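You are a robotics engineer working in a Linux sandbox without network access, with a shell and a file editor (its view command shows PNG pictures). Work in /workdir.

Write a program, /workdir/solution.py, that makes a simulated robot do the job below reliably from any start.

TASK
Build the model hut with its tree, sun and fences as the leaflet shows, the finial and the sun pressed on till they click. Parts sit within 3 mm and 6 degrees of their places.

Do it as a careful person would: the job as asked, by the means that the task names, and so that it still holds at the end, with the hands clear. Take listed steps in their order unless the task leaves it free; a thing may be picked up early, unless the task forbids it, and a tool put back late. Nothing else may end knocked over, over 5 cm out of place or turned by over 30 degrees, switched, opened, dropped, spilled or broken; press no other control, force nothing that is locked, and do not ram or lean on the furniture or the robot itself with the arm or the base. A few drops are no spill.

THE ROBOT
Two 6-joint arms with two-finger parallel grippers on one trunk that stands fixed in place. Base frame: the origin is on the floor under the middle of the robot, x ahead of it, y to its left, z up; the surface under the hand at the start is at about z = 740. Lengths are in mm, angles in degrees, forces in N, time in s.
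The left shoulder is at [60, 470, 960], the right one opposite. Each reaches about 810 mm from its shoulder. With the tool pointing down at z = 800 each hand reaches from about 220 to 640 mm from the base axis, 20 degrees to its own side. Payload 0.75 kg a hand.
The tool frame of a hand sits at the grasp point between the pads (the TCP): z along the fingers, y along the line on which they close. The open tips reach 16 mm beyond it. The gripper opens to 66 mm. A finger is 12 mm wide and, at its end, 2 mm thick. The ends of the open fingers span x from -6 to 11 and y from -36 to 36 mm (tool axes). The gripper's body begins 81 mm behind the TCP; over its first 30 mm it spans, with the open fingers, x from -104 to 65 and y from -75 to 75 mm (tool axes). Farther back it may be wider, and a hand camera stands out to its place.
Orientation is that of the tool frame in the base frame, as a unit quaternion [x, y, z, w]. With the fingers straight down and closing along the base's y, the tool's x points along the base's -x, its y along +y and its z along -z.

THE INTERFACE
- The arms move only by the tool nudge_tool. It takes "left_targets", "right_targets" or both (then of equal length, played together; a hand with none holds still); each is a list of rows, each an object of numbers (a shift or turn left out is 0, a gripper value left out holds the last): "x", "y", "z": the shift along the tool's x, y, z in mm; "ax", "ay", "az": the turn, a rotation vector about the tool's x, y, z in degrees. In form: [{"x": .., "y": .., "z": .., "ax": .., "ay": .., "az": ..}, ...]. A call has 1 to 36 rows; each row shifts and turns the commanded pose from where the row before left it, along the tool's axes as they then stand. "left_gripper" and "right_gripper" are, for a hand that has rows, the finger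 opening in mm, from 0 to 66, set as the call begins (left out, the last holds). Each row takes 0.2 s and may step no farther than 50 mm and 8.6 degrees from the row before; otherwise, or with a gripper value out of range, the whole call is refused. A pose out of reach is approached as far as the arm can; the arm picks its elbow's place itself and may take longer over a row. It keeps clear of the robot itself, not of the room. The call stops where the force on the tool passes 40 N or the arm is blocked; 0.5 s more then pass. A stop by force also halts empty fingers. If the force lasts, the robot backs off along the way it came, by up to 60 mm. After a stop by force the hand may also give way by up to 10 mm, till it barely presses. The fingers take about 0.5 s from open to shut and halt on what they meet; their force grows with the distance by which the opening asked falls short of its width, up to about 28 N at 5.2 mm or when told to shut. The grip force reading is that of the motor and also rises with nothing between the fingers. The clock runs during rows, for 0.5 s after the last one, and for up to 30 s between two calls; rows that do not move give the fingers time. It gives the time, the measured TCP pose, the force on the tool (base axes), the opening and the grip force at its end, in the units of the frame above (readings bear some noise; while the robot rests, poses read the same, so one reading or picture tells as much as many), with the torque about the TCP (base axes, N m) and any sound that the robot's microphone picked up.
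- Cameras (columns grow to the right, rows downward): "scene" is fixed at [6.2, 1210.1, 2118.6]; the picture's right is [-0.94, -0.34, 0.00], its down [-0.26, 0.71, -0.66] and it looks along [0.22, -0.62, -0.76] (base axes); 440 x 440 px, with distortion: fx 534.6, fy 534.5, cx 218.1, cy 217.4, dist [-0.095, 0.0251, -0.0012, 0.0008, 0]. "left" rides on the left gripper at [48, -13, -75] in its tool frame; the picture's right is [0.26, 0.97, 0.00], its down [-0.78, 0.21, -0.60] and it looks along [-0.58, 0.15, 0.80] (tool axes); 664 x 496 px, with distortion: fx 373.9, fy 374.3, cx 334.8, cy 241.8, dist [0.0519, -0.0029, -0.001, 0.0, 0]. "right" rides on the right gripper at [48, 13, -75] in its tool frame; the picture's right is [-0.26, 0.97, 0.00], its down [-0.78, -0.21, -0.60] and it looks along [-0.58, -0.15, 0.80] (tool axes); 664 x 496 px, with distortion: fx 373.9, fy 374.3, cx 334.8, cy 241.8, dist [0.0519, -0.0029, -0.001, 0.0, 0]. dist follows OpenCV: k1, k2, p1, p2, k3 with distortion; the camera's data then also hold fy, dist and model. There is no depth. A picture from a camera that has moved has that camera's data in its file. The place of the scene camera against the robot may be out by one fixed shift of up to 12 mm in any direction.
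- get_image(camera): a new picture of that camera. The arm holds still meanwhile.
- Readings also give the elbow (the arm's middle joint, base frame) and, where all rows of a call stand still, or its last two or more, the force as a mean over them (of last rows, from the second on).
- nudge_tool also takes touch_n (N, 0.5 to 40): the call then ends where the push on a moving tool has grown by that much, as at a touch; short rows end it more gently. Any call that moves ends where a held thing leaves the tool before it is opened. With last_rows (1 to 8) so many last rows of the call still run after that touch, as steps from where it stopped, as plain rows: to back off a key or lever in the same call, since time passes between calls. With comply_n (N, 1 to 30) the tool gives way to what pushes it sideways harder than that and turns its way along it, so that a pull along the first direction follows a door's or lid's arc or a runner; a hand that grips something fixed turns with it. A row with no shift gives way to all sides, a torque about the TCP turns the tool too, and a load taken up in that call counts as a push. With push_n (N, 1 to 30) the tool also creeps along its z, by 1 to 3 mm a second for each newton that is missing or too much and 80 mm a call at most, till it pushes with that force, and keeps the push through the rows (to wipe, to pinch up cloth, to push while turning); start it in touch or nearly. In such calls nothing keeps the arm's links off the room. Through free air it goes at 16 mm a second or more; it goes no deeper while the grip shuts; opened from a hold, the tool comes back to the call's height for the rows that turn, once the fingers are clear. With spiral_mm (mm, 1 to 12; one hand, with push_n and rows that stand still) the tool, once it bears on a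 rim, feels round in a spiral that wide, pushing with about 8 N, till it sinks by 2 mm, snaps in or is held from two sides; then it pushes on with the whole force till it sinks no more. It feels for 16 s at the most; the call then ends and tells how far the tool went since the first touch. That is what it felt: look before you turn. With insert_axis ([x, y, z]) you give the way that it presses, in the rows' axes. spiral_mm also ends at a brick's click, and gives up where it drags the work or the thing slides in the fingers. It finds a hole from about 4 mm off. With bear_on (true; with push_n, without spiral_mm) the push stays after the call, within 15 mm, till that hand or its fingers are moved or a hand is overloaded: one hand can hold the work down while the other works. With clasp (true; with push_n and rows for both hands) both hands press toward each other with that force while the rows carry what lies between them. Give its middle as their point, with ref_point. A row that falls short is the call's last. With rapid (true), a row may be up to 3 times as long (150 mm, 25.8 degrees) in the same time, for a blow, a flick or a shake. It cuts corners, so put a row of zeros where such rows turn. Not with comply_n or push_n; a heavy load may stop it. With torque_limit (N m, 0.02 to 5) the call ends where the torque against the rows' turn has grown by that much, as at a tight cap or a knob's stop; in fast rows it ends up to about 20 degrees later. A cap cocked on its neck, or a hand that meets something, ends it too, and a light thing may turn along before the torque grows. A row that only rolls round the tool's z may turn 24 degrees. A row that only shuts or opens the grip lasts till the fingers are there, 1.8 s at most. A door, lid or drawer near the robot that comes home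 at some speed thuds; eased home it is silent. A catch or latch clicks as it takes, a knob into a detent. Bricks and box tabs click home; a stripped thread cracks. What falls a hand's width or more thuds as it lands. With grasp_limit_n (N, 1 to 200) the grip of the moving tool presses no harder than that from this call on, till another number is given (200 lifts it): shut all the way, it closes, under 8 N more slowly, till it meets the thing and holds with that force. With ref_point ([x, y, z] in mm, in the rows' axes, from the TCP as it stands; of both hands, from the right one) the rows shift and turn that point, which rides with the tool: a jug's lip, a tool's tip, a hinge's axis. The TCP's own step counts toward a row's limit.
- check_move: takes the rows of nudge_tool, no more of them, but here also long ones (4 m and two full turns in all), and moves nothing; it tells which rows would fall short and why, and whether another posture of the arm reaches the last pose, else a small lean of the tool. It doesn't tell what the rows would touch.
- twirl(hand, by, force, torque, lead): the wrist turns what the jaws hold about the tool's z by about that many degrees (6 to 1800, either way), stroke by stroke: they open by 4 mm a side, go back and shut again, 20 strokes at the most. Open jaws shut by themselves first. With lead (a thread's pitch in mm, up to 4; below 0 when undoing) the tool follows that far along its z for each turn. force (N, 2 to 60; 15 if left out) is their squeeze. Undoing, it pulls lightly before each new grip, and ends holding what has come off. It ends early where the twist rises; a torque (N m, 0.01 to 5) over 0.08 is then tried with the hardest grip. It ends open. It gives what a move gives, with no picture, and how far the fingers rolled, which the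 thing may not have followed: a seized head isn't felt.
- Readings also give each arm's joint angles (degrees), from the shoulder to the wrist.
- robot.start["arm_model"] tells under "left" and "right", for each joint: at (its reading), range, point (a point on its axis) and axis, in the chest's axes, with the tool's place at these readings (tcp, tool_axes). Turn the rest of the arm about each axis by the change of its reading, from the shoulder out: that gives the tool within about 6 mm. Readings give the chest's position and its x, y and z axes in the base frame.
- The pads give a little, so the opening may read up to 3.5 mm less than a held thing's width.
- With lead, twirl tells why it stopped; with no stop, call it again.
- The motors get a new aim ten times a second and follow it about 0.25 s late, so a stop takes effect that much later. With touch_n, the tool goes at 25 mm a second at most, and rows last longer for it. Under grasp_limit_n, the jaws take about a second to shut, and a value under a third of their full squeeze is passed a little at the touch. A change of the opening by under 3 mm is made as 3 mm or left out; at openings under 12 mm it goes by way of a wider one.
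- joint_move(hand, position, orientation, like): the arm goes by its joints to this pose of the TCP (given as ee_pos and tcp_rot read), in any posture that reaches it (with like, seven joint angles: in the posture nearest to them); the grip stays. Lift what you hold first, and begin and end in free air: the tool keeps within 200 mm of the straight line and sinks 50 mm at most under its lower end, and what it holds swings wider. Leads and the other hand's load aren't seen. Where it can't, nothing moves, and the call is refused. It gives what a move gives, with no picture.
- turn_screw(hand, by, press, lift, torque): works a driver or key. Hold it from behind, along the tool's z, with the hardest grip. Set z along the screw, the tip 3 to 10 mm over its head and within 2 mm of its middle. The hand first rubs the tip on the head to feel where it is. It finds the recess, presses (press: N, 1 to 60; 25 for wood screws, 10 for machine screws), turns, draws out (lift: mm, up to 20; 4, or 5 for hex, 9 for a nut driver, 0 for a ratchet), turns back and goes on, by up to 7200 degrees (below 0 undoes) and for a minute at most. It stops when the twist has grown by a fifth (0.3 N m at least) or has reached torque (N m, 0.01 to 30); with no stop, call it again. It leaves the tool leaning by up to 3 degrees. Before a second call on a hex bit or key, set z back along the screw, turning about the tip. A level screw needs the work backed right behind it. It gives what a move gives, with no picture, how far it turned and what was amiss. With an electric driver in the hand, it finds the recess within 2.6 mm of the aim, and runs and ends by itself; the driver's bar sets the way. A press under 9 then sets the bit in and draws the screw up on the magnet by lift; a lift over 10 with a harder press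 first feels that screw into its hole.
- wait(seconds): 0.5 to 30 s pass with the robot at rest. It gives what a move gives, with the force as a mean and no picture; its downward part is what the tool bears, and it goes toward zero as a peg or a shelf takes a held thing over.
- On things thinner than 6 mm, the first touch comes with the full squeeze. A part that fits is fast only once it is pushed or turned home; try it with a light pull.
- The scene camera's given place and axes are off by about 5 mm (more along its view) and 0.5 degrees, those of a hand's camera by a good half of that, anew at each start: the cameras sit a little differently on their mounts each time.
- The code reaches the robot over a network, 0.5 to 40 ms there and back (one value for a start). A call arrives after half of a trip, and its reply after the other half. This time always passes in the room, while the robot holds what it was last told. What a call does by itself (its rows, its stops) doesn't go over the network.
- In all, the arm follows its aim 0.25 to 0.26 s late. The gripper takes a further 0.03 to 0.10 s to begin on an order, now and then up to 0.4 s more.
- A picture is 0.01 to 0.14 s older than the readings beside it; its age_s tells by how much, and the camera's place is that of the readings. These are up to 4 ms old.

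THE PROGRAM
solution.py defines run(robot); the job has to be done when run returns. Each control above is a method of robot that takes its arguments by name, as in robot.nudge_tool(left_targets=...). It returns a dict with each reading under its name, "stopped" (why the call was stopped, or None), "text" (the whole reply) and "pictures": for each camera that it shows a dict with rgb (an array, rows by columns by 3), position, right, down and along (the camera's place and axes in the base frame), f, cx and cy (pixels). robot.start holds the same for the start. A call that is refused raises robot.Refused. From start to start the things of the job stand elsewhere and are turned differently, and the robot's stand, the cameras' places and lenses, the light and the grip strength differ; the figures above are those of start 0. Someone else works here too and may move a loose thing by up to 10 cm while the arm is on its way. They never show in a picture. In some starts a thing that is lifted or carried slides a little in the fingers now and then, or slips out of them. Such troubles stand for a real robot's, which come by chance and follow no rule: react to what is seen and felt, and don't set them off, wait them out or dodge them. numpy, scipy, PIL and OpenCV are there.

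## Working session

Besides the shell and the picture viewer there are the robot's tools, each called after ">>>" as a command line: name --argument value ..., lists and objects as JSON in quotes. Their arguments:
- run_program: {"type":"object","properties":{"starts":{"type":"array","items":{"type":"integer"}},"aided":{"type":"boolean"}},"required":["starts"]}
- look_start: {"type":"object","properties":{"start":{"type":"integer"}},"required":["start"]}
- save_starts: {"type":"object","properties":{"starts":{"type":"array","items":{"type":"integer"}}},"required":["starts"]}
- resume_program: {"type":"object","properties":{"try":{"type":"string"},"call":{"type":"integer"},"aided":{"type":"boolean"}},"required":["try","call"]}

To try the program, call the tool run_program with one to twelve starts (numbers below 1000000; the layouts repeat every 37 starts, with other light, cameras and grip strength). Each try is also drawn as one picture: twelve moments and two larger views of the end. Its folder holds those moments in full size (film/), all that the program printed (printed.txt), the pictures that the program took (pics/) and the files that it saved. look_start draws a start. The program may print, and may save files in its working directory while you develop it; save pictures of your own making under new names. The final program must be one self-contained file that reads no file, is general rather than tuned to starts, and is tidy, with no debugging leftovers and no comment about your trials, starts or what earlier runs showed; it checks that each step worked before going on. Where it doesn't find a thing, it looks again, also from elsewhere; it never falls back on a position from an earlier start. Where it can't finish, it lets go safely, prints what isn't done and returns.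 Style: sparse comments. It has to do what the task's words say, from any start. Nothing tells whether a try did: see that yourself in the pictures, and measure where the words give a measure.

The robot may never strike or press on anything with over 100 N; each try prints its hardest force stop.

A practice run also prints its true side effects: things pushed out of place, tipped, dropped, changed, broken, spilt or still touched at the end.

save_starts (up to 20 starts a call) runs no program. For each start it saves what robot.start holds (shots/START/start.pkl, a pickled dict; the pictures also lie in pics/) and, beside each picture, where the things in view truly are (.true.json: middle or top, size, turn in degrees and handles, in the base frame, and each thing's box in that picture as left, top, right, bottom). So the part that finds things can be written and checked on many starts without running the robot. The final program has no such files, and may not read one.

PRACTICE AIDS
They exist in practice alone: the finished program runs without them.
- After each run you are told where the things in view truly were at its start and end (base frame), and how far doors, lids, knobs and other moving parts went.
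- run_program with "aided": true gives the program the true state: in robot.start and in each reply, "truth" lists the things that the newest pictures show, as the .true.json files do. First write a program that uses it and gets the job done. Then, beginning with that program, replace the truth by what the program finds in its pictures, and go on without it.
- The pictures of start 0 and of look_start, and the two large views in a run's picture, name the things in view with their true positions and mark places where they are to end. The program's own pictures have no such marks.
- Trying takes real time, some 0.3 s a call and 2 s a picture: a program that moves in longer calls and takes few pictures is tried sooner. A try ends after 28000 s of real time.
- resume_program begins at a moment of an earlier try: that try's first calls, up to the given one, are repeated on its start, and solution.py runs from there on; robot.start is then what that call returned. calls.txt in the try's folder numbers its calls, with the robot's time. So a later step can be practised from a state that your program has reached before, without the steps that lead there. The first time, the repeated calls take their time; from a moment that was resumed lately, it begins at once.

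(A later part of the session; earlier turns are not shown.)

View /workdir/v/scene0.png

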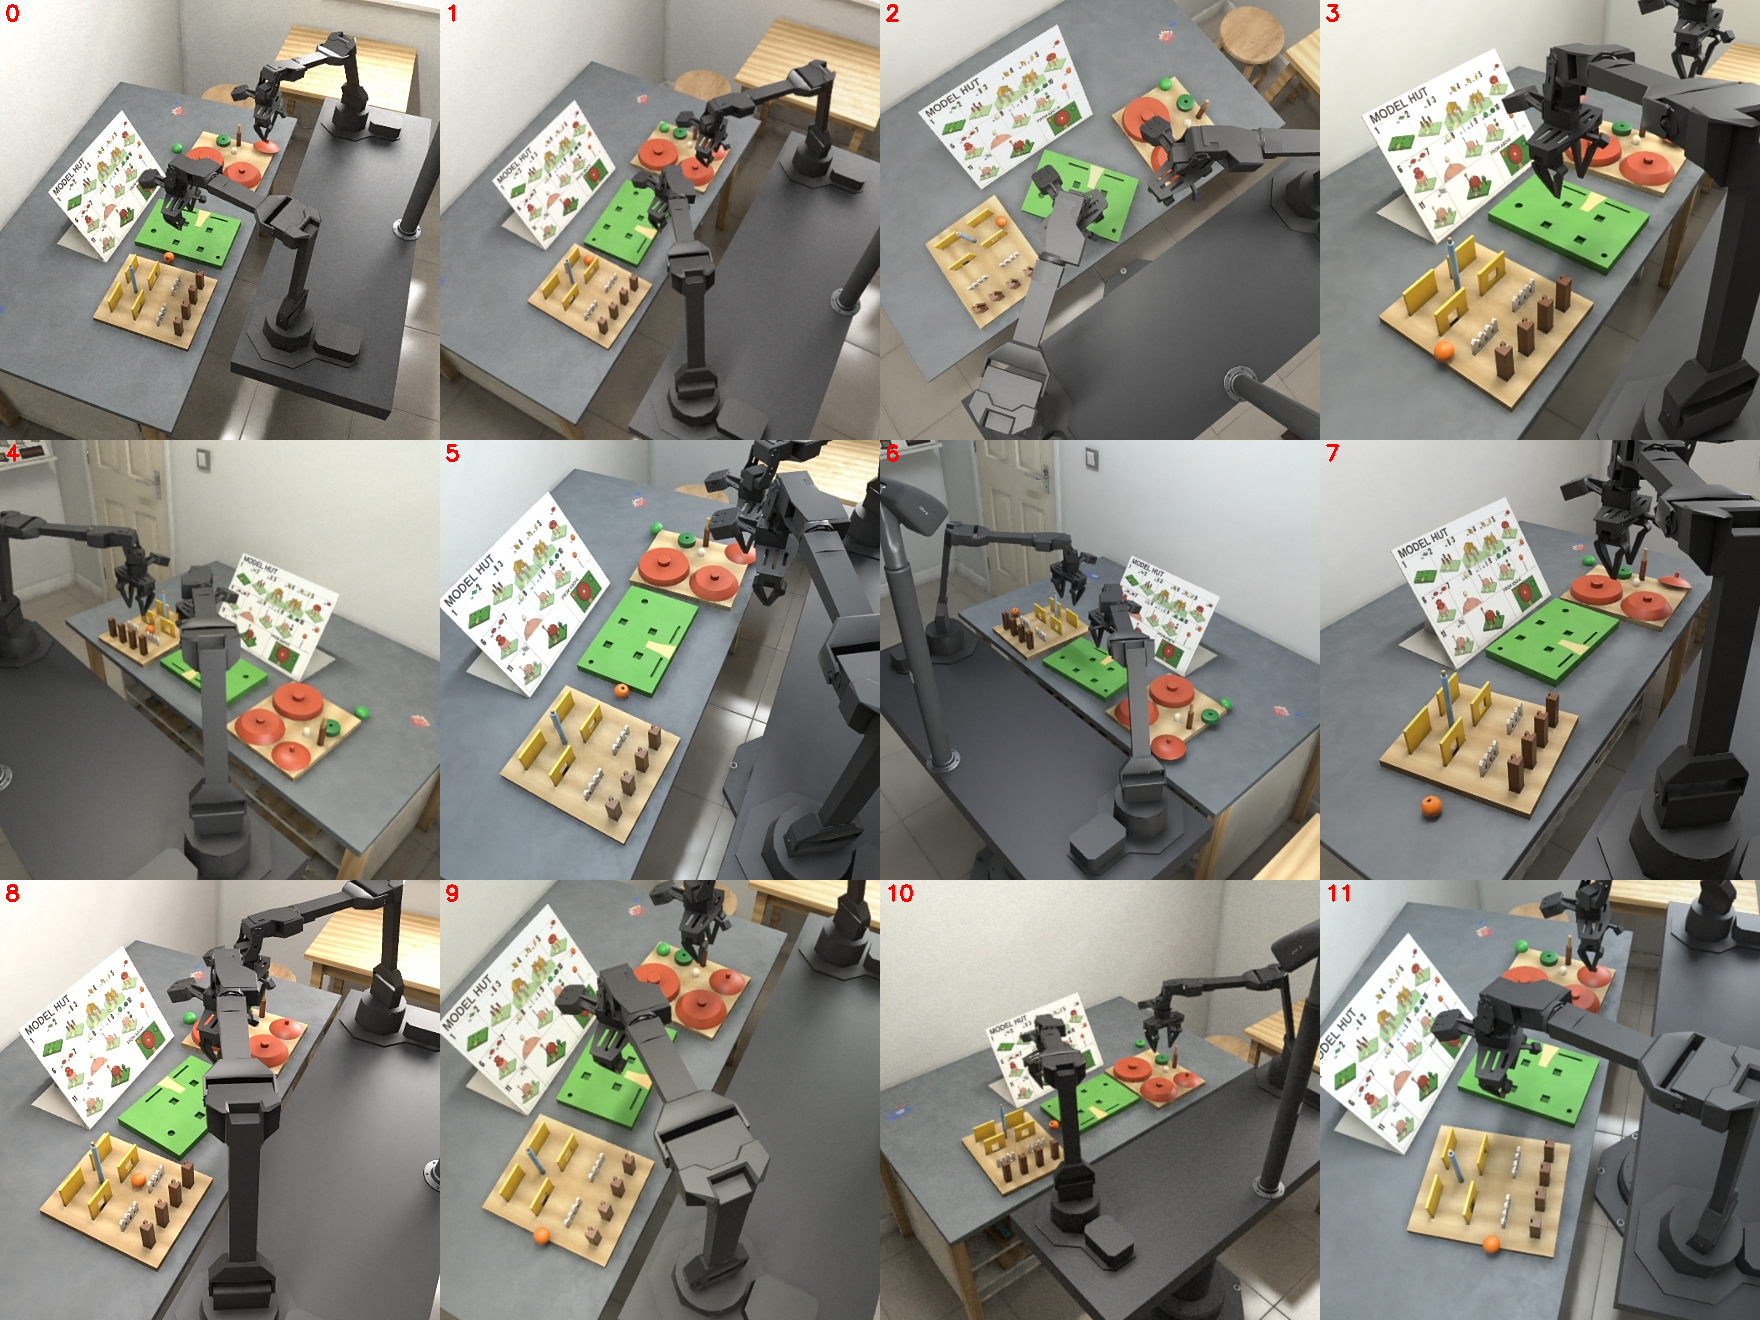

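```bash
mkdir -p /workdir/dev && cd /workdir && cat > dev/base0.py <<'EOF'
import numpy as np, cv2, time, pickle, os
from scipy.spatial.transform import Rotation as Rot
np.set_printoptions(precision=2, suppress=True, linewidth=160)
DOWN = np.diag([-1.0, 1.0, -1.0])
def rz(a): return Rot.from_euler('z', a, degrees=True).as_matrix()
def ry(a): return Rot.from_euler('y', a, degrees=True).as_matrix()
def rx(a): return Rot.from_euler('x', a, degrees=True).as_matrix()
class Bot:
    def __init__(s, robot):
        s.r = robot; s.last = robot.start; s.log=[]
        s.cmd = {h: s.pose(h) for h in ('left', 'right')}
    def pose(s, h):
        return np.array(s.last[h + '_ee_pos'], float), Rot.from_quat(s.last[h + '_tcp_rot']).as_matrix()
    def rows(s, h, p, R, step=40, astep=8):
        p0, R0 = s.cmd[h]
        rv = Rot.from_matrix(R0.T @ R).as_rotvec(degrees=True)
        n = int(max(1, np.ceil(np.linalg.norm(p - p0) / step), np.ceil(np.linalg.norm(rv) / astep)))
        out = []; Rk = R0
        for k in range(n):
            d = Rk.T @ (p - p0) / n
            out.append(dict(x=d[0], y=d[1], z=d[2], ax=rv[0] / n, ay=rv[1] / n, az=rv[2] / n))
            Rk = Rk @ Rot.from_rotvec(rv / n, degrees=True).as_matrix()
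        return [{k: float(v) for k, v in r.items()} for r in out]
    def go(s, h, p, R, grip=None, step=40, hold=0, **kw):
        p = np.array(p, float)
        rows = s.rows(h, p, R, step) + [dict(x=0.0)] * hold
        a = {h + '_targets': rows}
        if grip is not None: a[h + '_gripper'] = grip
        s.last = s.r.nudge_tool(**a, **kw)
        s.cmd[h] = (p, R)
        q, Q = s.pose(h)
        print('go', h, p, 'err', q - p, Rot.from_matrix(Q @ R.T).as_rotvec(degrees=True), 'F', s.last[h + '_force'], 't', s.last['t'], s.last['stopped'], list(s.last['pictures']))
        return s.last
    def pic(s, c, tag=''):
        r = s.r.get_image(camera=c)
        s.log.append(dict(cam=c, tag=tag, pic=r['pictures'][c], read={k: v for k, v in r.items() if k not in ('pictures',)}, last={k: v for k, v in s.last.items() if k not in ('pictures',)}))
        return r['pictures'][c]
    def save(s):
        pickle.dump(s.log, open('log.pkl', 'wb'))
EOF
cat dev/base0.py > solution.py && cat >> solution.py <<'EOF'
def run(robot):
    print(os.getcwd(), os.listdir('.'))
    b = Bot(robot)
    for i in range(2):
        r = b.go('left', *b.cmd['left'])
    print(r['text'])
    print(r.keys())
    b.go('right', [300, -300, 1050], DOWN)
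    b.go('left', [450, 150, 1000], ry(-20) @ DOWN)
    b.pic('left')
    r = robot.get_image(camera='scene'); print(r['text']); print(r.keys())
    for y, z, x in ((230, 900, 560), (130, 900, 560), (30, 900, 560), (230, 990, 600), (130, 990, 600), (30, 990, 600)):
        b.go('left', [x, y, z], rz(-15) @ ry(-25) @ DOWN)
        b.pic('left')
    b.go('left', [400, 400, 1000], DOWN)
    b.pic('left')
    b.go('left', [400, 400, 1000], DOWN, grip=0, hold=4)
    b.pic('left')
    b.save()
EOF
```

```text
(no output)
```

>>> run_program --starts '[0]' --aided true

```text
start 0: the program ran to its end; ended at 18 s after 22 calls; force stops 0; side effects: none; picture: runs/004_start0/film.png
truly, at the start (base frame, mm): model lawn middle [465.0, 174.0, 753.0], turned 0.0 degrees; grooved corner post middle [354.0, 531.0, 789.0], turned -90.0 degrees; grooved corner post middle [354.0, 475.0, 789.0], turned -90.0 degrees; grooved corner post middle [354.0, 419.0, 789.0], turned -90.0 degrees; grooved corner post middle [353.0, 363.0, 789.0], turned -90.0 degrees; door wall middle [492.0, 501.0, 783.0], turned -90.0 degrees; window wall middle [491.0, 391.0, 783.0], turned -90.0 degrees; plain wall middle [567.0, 500.0, 783.0], turned -90.0 degrees; plain wall middle [566.0, 390.0, 783.0], turned -90.0 degrees; picket fence middle [420.0, 502.0, 770.0], turned -90.0 degrees; picket fence middle [419.0, 392.0, 770.0], turned -90.0 degrees; large roof tier middle [532.0, -151.0, 772.0], turned -93.0 degrees; medium roof tier middle [379.0, -135.0, 776.0], turned -93.0 degrees; small roof tier middle [339.0, -323.0, 773.0], turned -145.0 degrees; tree trunk middle [443.0, -292.0, 801.0], turned -93.0 degrees; large tree crown middle [501.0, -284.0, 769.0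], turned -93.0 degrees
truly, at the end (base frame, mm): model lawn middle [465.0, 174.0, 753.0], turned 0.0 degrees; grooved corner post middle [354.0, 531.0, 789.0], turned -90.0 degrees; grooved corner post middle [354.0, 475.0, 789.0], turned -90.0 degrees; grooved corner post middle [354.0, 419.0, 789.0], turned -90.0 degrees; grooved corner post middle [353.0, 363.0, 789.0], turned -90.0 degrees; door wall middle [492.0, 501.0, 783.0], turned -90.0 degrees; window wall middle [491.0, 391.0, 783.0], turned -90.0 degrees; plain wall middle [567.0, 500.0, 783.0], turned -90.0 degrees; plain wall middle [566.0, 390.0, 783.0], turned -90.0 degrees; picket fence middle [420.0, 502.0, 770.0], turned -90.0 degrees; picket fence middle [419.0, 392.0, 770.0], turned -90.0 degrees; large roof tier middle [532.0, -151.0, 772.0], turned -93.0 degrees; medium roof tier middle [379.0, -135.0, 776.0], turned -93.0 degrees; small roof tier middle [339.0, -323.0, 773.0], turned -145.0 degrees; tree trunk middle [443.0, -292.0, 801.0], turned -93.0 degrees; large tree crown middle [501.0, -284.0, 769.0], turned -93.0 degrees
 [ 0.1  0.4 -0.1] [ 0.11  0.   -0.  ] F [0.5, 0.6, 0.2] t 0.8 None []
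go left [ 399.6  351.2 1043.6] err [ 0.1  0.3 -0.1] [ 0.11  0.   -0.  ] F [-0.3, 1.7, 0.6] t 1.5 None []
t: 1.5
left_ee_pos: [399.7, 351.5, 1043.5]
left_tcp_rot: [0.0, 1.0, 0.003, -0.004]
left_force: [-0.3, 1.7, 0.6]
left_mean force: [0.68, 0.44, 0.23]
left_torque: [-0.03, 0.07, -0.01]
left_finger_gap: 65.9
left_grasp_force: 0.0
left_joint angles: [19.3, 0.5, 0.0, 92.6, -0.1, 87.5, 19.2]
left_elbow: [119.1, 449.1, 1259.1]
right_ee_pos: [285.5, -52.0, 1064.1]
right_tcp_rot: [-0.001, 1.0, -0.006, -0.003]
right_force: [2.6, 6.2, 4.1]
right_mean force: [3.3, 7.13, 4.61]
right_torque: [-0.19, 0.07, 0.02]
right_finger_gap: 65.9
right_grasp_force: 0.0
right_joint angles: [61.7, 25.6, 0.0, 53.0, 0.0, 102.2, 61.5]
right_elbow: [146.9, -308.9, 1205.0]
left joints allow a turn about the tool's z of: [190.0, -150.0]
chest position: [-0.0, -0.0, 959.8]
chest axes: [[1.0, 0.0, 0.0], [0.0, 1.0, 0.0], [0.0, 0.0, 1.0]]
dict_keys(['stopped', 'text', 't', 'left_ee_pos', 'left_tcp_rot', 'left_force', 'left_mean force', 'left_torque', 'left_finger_gap', 'left_grasp_force', 'left_joint angles', 'left_elbow', 'right_ee_pos', 'right_tcp_rot', 'right_force', 'right_mean force', 'right_torque', 'right_finger_gap', 'right_grasp_force', 'right_joint angles', 'right_elbow', "left joints allow a turn about the tool's z of", 'chest position', 'chest axes', 'truth', 'pictures'])
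go right [ 300. -300. 1050.] err [-0.3 -0.1 -1.9] [0.   0.57 0.  ] F [5.9, 4.7, 3.3] t 3.4 None []
go left [ 450.  150. 1000.] err [-3.3  4.5 -0.9] [0.54 0.55 0.21] F [-6.4, 7.4, -2.0] t 5.1 None []
taken
dict_keys(['stopped', 'text', 'taken', 'truth', 'pictures'])
go left [560. 230. 900.] err [-2.7 -0.5  2.6] [0.39 0.27 0.13] F [-4.4, 1.4, 1.2] t 6.7 None []
go left [560. 130. 900.] err [-1.1  0.3  0.3] [0.28 0.28 0.11] F [-10.9, 8.2, -0.8] t 7.9 None []
go left [560.  30. 900.] err [ 0.1  3.2 -8. ] [1.22 0.75 0.42] F [-3.3, 4.6, 0.8] t 9.4 None []
go left [600. 230. 990.] err [ -0.1  -0.7 -25.2] [1.23 2.15 0.14] F [0.4, -0.5, -4.9] t 11.2 None []
go left [600. 130. 990.] err [2.5 1.8 3.8] [-0.15 -0.39  0.03] F [-9.6, 7.2, -3.0] t 12.4 None []
go left [600.  30. 990.] err [ 2.2 84.   8.5] [-0.62 -1.03  0.18] F [-2.4, 1.7, 2.2] t 13.3 None []
go left [ 400.  400. 1000.] err [ 3.7 78.2 -5.6] [-0.46  0.23 -0.34] F [6.9, 0.3, 1.4] t 16.4 None []
go left [ 400.  400. 1000.] err [ 2.3 79.9 -6. ] [-0.57  0.69 -0.11] F [7.7, -0.9, 0.0] t 18.3 None []
```

```bash
cd /workdir; ls -R runs/004_start0 | head -70; cat runs/004_start0/calls.txt | cut -c1-300; head -3 runs/004_start0/printed.txt
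```

```text
runs/004_start0:
calls.txt
film
film.png
log.pkl
pics
printed.txt
solution.py

runs/004_start0/film:
00_0s.png
01_0s.png
02_5s.png
03_5s.png
04_5s.png
05_5s.png
06_11s.png
07_11s.png
08_16s.png
09_16s.png
10_18s.png
11_18s.png

runs/004_start0/pics:
000_left.json
000_left.png
000_right.json
000_right.png
000_scene.json
000_scene.png
006_left.json
006_left.png
007_scene.json
007_scene.png
009_left.json
009_left.png
011_left.json
011_left.png
013_left.json
013_left.png
016_left.json
016_left.png
018_left.json
018_left.png
020_left.json
020_left.png
023_left.json
023_left.png
025_left.json
025_left.png
1 0.8 s nudge_tool
2 1.5 s nudge_tool
3 3.4 s nudge_tool
4 5.1 s nudge_tool
5 5.1 s get_image
6 5.1 s get_image
7 6.7 s nudge_tool
8 6.7 s get_image
9 7.9 s nudge_tool
10 7.9 s get_image
11 9.4 s nudge_tool
12 9.4 s get_image
13 11.2 s nudge_tool
14 11.2 s get_image
15 12.4 s nudge_tool
16 12.4 s get_image
17 13.3 s nudge_tool
18 13.3 s get_image
19 16.4 s nudge_tool
20 16.4 s get_image
21 18.3 s nudge_tool
22 18.3 s get_image
/workdir/runs/004_start0 ['.link', 'solution.py', 'printed.txt', 'pics']
go left [ 399.6  351.2 1043.6] err [ 0.1  0.4 -0.1] [ 0.11  0.   -0.  ] F [0.5, 0.6, 0.2] t 0.8 None []
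go left [ 399.6  351.2 1043.6] err [ 0.1  0.3 -0.1] [ 0.11  0.   -0.  ] F [-0.3, 1.7, 0.6] t 1.5 None []
```

View /workdir/runs/004_start0/film.png

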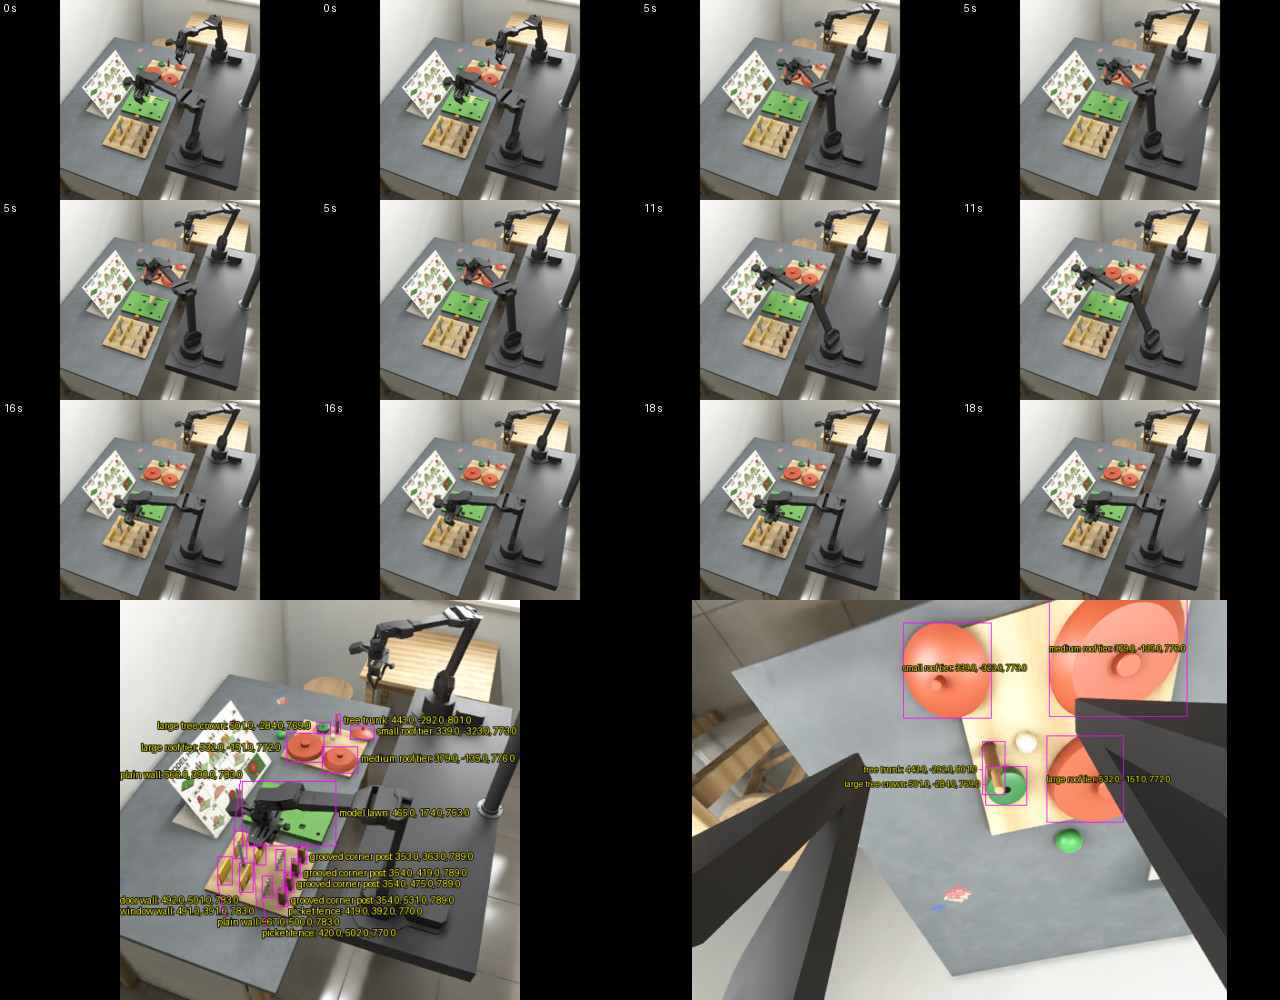

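```bash
cd /workdir && python3 -c "
import cv2,numpy as np
ims=[cv2.imread(f'runs/004_start0/pics/{n}_left.png')[::-1,::-1] for n in ('009','011','013','016','018','020')]
cv2.imwrite('v/a.png',np.vstack([np.hstack(ims[:3]),np.hstack(ims[3:])]))
"
```

```text
(no output)
```

View /workdir/v/a.png

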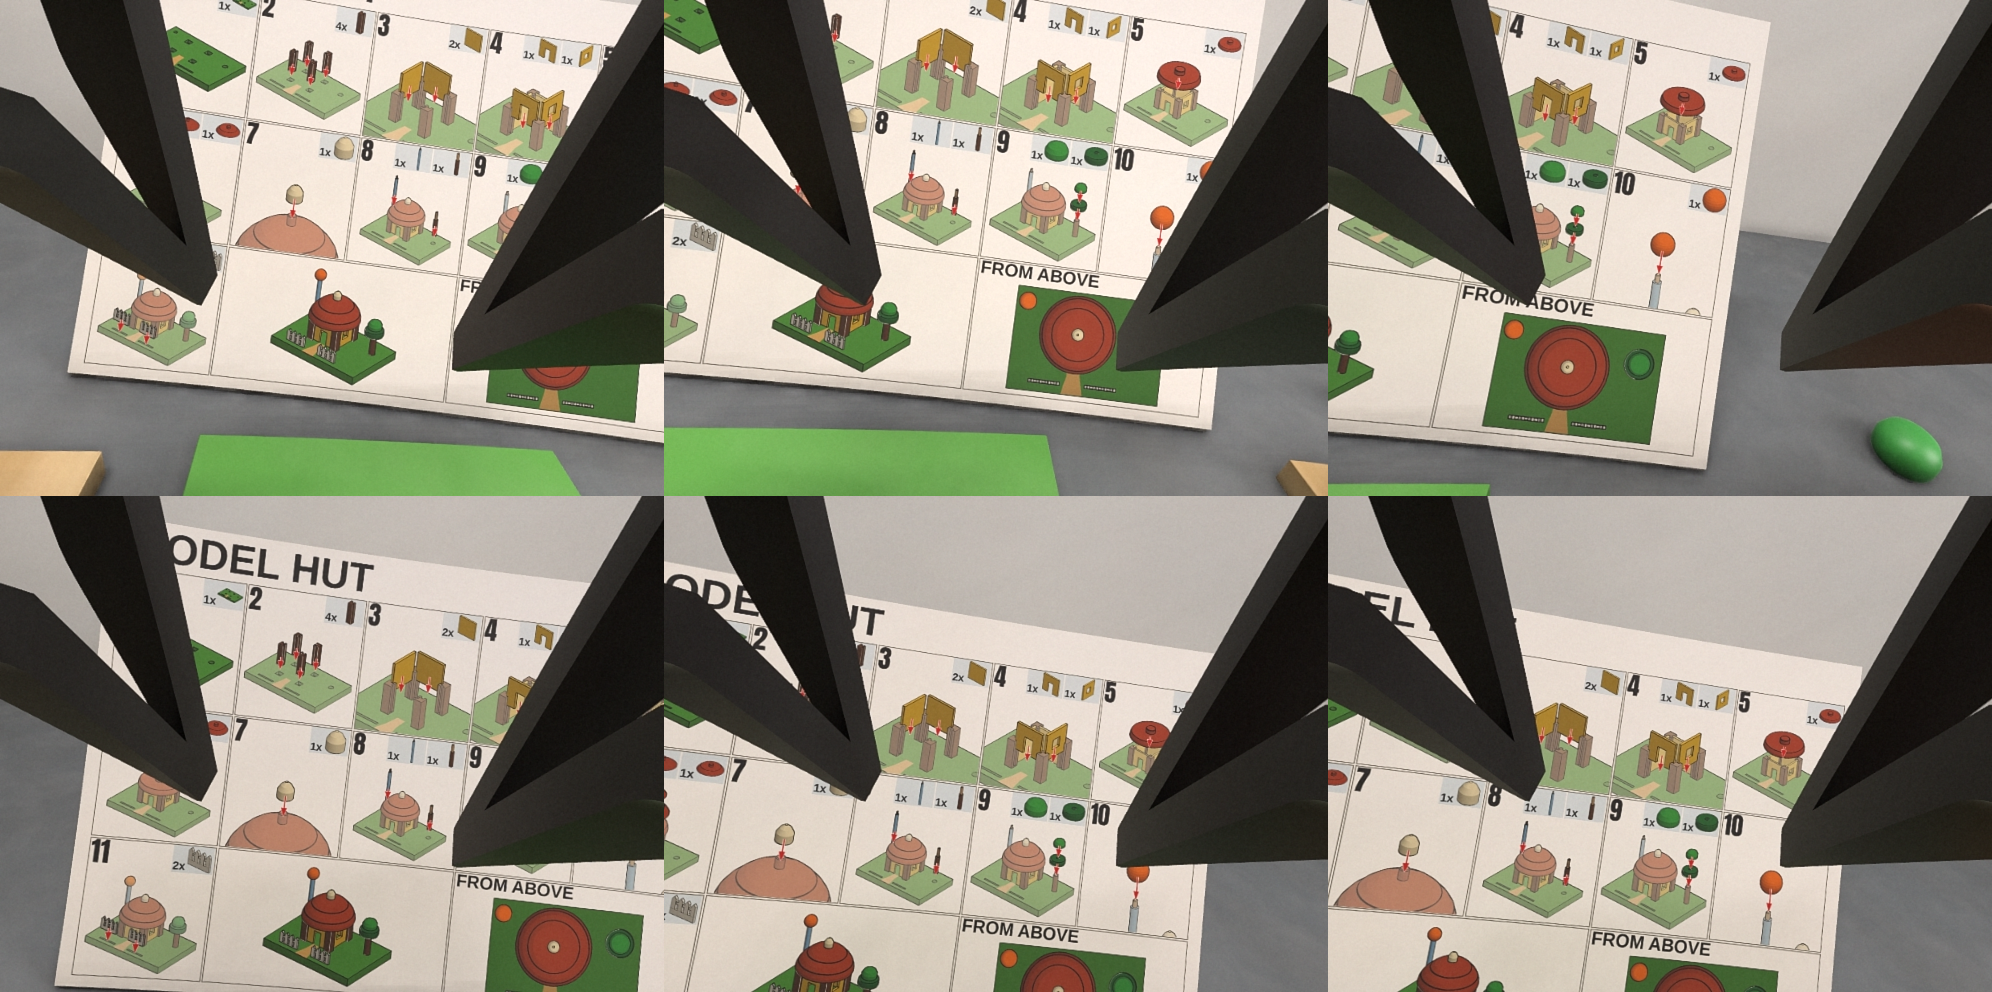

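```bash
cd /workdir && python3 -c "
import pickle
L=pickle.load(open('runs/004_start0/log.pkl','rb'))
for e in L:
    t=e['read']['truth']
    print(type(t), len(t), [ (x['name'], x.get('box')) for x in (t if isinstance(t,list) else t['things'])][:20])
print(L[0]['read']['truth'])
print({k:v for k,v in L[3]['last'].items() if k!='truth'})
print({k:v for k,v in L[6]['last'].items() if k!='truth'}['text'])
" | cut -c1-1500; python3 -c "
import json
names={}
for s in range(37):
  for c in ('scene','left','right'):
    for x in json.load(open(f'/workdir/shots/{s}/pics/000_{c}.true.json'))['things']:
        names.setdefault(x['name'],set()).add(tuple(x['size']))
for k,v in names.items(): print(k,v)
"; which gcc g++ cc clang; python3 -c "import numba"; python3 -c "import matplotlib"; python3 -c "import mujoco"; python3 --version
```

```text
<class 'list'> 16 [('model lawn', None), ('grooved corner post', None), ('grooved corner post', None), ('grooved corner post', None), ('grooved corner post', None), ('door wall', None), ('window wall', None), ('plain wall', None), ('plain wall', None), ('picket fence', None), ('picket fence', None), ('large roof tier', None), ('medium roof tier', None), ('small roof tier', None), ('tree trunk', None), ('large tree crown', None)]
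<class 'list'> 16 [('model lawn', None), ('grooved corner post', None), ('grooved corner post', None), ('grooved corner post', None), ('grooved corner post', None), ('door wall', None), ('window wall', None), ('plain wall', None), ('plain wall', None), ('picket fence', None), ('picket fence', None), ('large roof tier', None), ('medium roof tier', None), ('small roof tier', None), ('tree trunk', None), ('large tree crown', None)]
<class 'list'> 16 [('model lawn', None), ('grooved corner post', None), ('grooved corner post', None), ('grooved corner post', None), ('grooved corner post', None), ('door wall', None), ('window wall', None), ('plain wall', None), ('plain wall', None), ('picket fence', None), ('picket fence', None), ('large roof tier', None), ('medium roof tier', None), ('small roof tier', None), ('tree trunk', None), ('large tree crown', None)]
<class 'list'> 16 [('model lawn', None), ('grooved corner post', None), ('grooved corner post', None), ('grooved corner post', None), ('grooved corner post', None), ('door wall', None), ('window wall', None), ('plain wall', None), ('plain wall', None), ('picket fence', None), ('picket fence', None), ('large roof tier', None), ('medium roof tier', None), ('small roof tier', None), ('tree trunk', None), ('large tree crown', None)]
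<class 'list'> 16 [('model lawn', None), ('grooved corner post', None), ('grooved corner post', None), ('grooved corner post', None), ('grooved corner post', None), ('door wall', None), ('window wall', None), ('plain wall', None), ('plain wall', None), ('picket fence', None), ('picket fence', None), ('large roof tier', None), ('medium roof tier', None), ('small roof tier', None), ('tree trunk', None), ('large tree crown', None)]
<class 'list'> 16 [('model lawn', None), ('grooved corner post', None), ('grooved corner post', None), ('grooved corner post', None), ('grooved corner post', None), ('door wall', None), ('window wall', None), ('plain wall', None), ('plain wall', None), ('picket fence', None), ('picket fence', None), ('large roof tier', None), ('medium roof tier', None), ('small roof tier', None), ('tree trunk', None), ('large tree crown', None)]
<class 'list'> 16 [('model lawn', None), ('grooved corner post', None), ('grooved corner post', None), ('grooved corner post', None), ('grooved corner post', None), ('door wall', None), ('window wall', None), ('plain wall', None), ('plain wall', None), ('picket fence', None), ('picket fence', None), ('large roof tier', None), ('medium roof tier', None), ('small roof tier', None), ('tree trunk', None), ('large tree crown', None)]
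<class 'list'> 16 [('model lawn', None), ('grooved corner post', None), ('grooved corner post', None), ('grooved corner post', None), ('grooved corner post', None), ('door wall', None), ('window wall', None), ('plain wall', None), ('plain wall', None), ('picket fence', None), ('picket fence', None), ('large roof tier', None), ('medium roof tier', None), ('small roof tier', None), ('tree trunk', None), ('large tree crown', None)]
<class 'list'> 16 [('model lawn', None), ('grooved corner post', None), ('grooved corner post', None), ('grooved corner post', None), ('grooved corner post', None), ('door wall', None), ('window wall', None), ('plain wall', None), ('plain wall', None), ('picket fence', None), ('picket fence', None), ('large roof tier', None), ('medium roof tier', None), ('small roof tier', None), ('tree trunk', None), ('large tree crown', None)]
[{'name': 'model lawn', 'centre': [465.0, 174.0, 753.0], 'size': [300.0, 200.0, 26.0], 'yaw': 0.0, 'tilt': 0, 'foot_top_z': [740.0, 766.0]}, {'name': 'grooved corner post', 'centre': [354.0, 531.0, 789.0], 'size': [20.0, 20.0, 82.0], 'yaw': -90.0, 'tilt': 0, 'foot_top_z': [748.0, 830.0]}, {'name': 'grooved corner post', 'centre': [354.0, 475.0, 789.0], 'size': [20.0, 20.0, 82.0], 'yaw': -90.0, 'tilt': 0, 'foot_top_z': [748.0, 830.0]}, {'name': 'grooved corner post', 'centre': [354.0, 419.0, 789.0], 'size': [20.0, 20.0, 82.0], 'yaw': -90.0, 'tilt': 0, 'foot_top_z': [748.0, 830.0]}, {'name': 'grooved corner post', 'centre': [353.0, 363.0, 789.0], 'size': [20.0, 20.0, 82.0], 'yaw': -90.0, 'tilt': 0, 'foot_top_z': [748.0, 830.0]}, {'name': 'door wall', 'centre': [492.0, 501.0, 783.0], 'size': [73.0, 6.0, 69.0], 'yaw': -90.0, 'tilt': 0, 'foot_top_z': [748.0, 817.0]}, {'name': 'window wall', 'centre': [491.0, 391.0, 783.0], 'size':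 [73.0, 6.0, 69.0], 'yaw': -90.0, 'tilt': 0, 'foot_top_z': [748.0, 817.0]}, {'name': 'plain wall', 'centre': [567.0, 500.0, 783.0], 'size': [73.0, 6.0, 69.0], 'yaw': -90.0, 'tilt': 0, 'foot_top_z': [748.0, 817.0]}, {'name': 'plain wall', 'centre': [566.0, 390.0, 783.0], 'size': [73.0, 6.0, 69.0], 'yaw': -90.0, 'tilt': 0, 'foot_top_z': [748.0, 817.0]}, {'name': 'picket fence', 'centre': [420.0, 502.0, 770.0], 'size': [62.0, 6.0, 45.0], 'yaw': -90.0, 'tilt': 0, 'foot_top_z': [748.0, 793.0]}, {'name': 'picket fence', 'centre': [419.0, 392.0, 770.0], 'size': 
{'stopped': None, 'text': "t: 9.4\nleft_ee_pos: [560.1, 33.2, 892.0]\nleft_tcp_rot: [0.126, 0.97, -0.018, 0.207]\nleft_force: [-3.3, 4.6, 0.8]\nleft_torque: [0.16, 0.26, 0.02]\nleft_finger_gap: 65.9\nleft_grasp_force: 0.1\nleft_joint angles: [44.9, 65.9, 0.0, 15.2, -12.8, 78.8, 30.3]\nleft_elbow: [270.9, 260.1, 1027.8]\nright_ee_pos: [298.7, -301.8, 1047.7]\nright_tcp_rot: [0.001, 1.0, 0.0, -0.005]\nright_force: [5.0, 2.8, 1.7]\nright_torque: [-0.14, 0.13, -0.03]\nright_finger_gap: 65.9\nright_grasp_force: 0.0\nright_joint angles: [34.9, -12.3, 0.0, 105.8, 0.4, 87.0, 34.9]\nright_elbow: [55.1, -473.0, 1266.0]\nleft joints allow a turn about the tool's z of: [200.0, -140.0]\nchest position: [-0.0, -0.0, 959.8]\nchest axes: [[1.0, 0.0, 0.0], [0.0, 1.0, 0.0], [0.0, 0.0, 1.0]]", 't': 9.4, 'left_ee_pos': [560.1, 33.2, 892.0], 'left_tcp_rot': [0.126, 0.97, -0.018, 0.207], 'left_force': [-3.3, 4.6, 0.8], 'left_torque': [0.16, 0.26, 0.02], 'left_finger_gap': 65.9, 'left_grasp_force': 0.1, 'left_joint angles': [44.9, 65.9, 0.0, 15.2, -12.8, 78.8, 30.3], 'left_elbow': [270.9, 260.1, 1027.8], 'right_ee_pos': [298.7, -301.8, 1047.7], 'right_tcp_rot': [0.001, 1.0, 0.0, -0.005], 'right_force': [5.0, 2.8, 1.7], 'right_torque': [-0.14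, 0.13, -0.03], 'right_finger_gap': 65.9, 'right_grasp_force': 0.0, 'right_joint angles': [34.9, -12.3, 0.0, 105.8, 0.4, 87.0, 34.9], 'right_elbow': [55.1, -473.0, 1266.0], "left joints allow a turn about the tool's z of": [200.0, -140.0], 'chest position': [-0.
t: 13.3
left_ee_pos: [602.2, 114.0, 998.5]
left_tcp_rot: [0.125, 0.966, -0.032, 0.224]
left_force: [-2.4, 1.7, 2.2]
left_torque: [-0.17, -0.12, -0.04]
left_finger_gap: 65.9
left_grasp_force: 0.0
left_joint angles: [36.0, 56.6, 0.0, 13.4, -8.9, 85.3, 20.0]
left_elbow: [289.2, 302.9, 1074.9]
left hand out of reach, approached as far as the arm can: row 1 (row 1: the arm is stretched; short by 16.0 mm and 0.0 degrees)
right_ee_pos: [298.5, -301.9, 1047.8]
right_tcp_rot: [0.001, 1.0, 0.001, -0.005]
right_force: [3.7, 2.2, 1.6]
right_torque: [-0.13, 0.04, -0.02]
right_finger_gap: 65.9
right_grasp_force: 0.1
right_joint angles: [34.9, -12.3, 0.0, 105.9, 0.4, 87.0, 34.9]
right_elbow: [55.1, -473.0, 1266.0]
left joints allow a turn about the tool's z of: [190.0, -150.0]
chest position: [-0.0, -0.0, 959.8]
chest axes: [[1.0, 0.0, 0.0], [0.0, 1.0, 0.0], [0.0, 0.0, 1.0]]
model lawn {(300.0, 200.0, 26.0)}
grooved corner post {(20.0, 20.0, 82.0)}
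door wall {(73.0, 6.0, 69.0)}
window wall {(73.0, 6.0, 69.0)}
plain wall {(73.0, 6.0, 69.0)}
picket fence {(62.0, 6.0, 45.0)}
large roof tier {(152.0, 152.0, 45.0)}
medium roof tier {(141.0, 141.0, 37.0)}
small roof tier {(103.0, 103.0, 35.0)}
tree trunk {(18.0, 18.0, 111.0)}
large tree crown {(56.0, 56.0, 22.0)}
small tree crown {(42.0, 42.0, 27.0)}
Python 3.13.15which: no gcc in (/usr/local/sbin:/usr/local/bin:/usr/sbin:/usr/bin:/sbin:/bin)
which: no g++ in (/usr/local/sbin:/usr/local/bin:/usr/sbin:/usr/bin:/sbin:/bin)
which: no cc in (/usr/local/sbin:/usr/local/bin:/usr/sbin:/usr/bin:/sbin:/bin)
which: no clang in (/usr/local/sbin:/usr/local/bin:/usr/sbin:/usr/bin:/sbin:/bin)
Traceback (most recent call last):
  File "<string>", line 1, in <module>
    import numba
ModuleNotFoundError: No module named 'numba'
Traceback (most recent call last):
  File "<string>", line 1, in <module>
    import matplotlib
ModuleNotFoundError: No module named 'matplotlib'
```

```bash
cd /workdir && python3 -c "
import cv2,numpy as np
ims=[cv2.imread(f'runs/004_start0/pics/{n}_left.png') for n in ('006','023','025')]
cv2.imwrite('v/a.png',np.hstack(ims))
"
```

```text
(no output)
```

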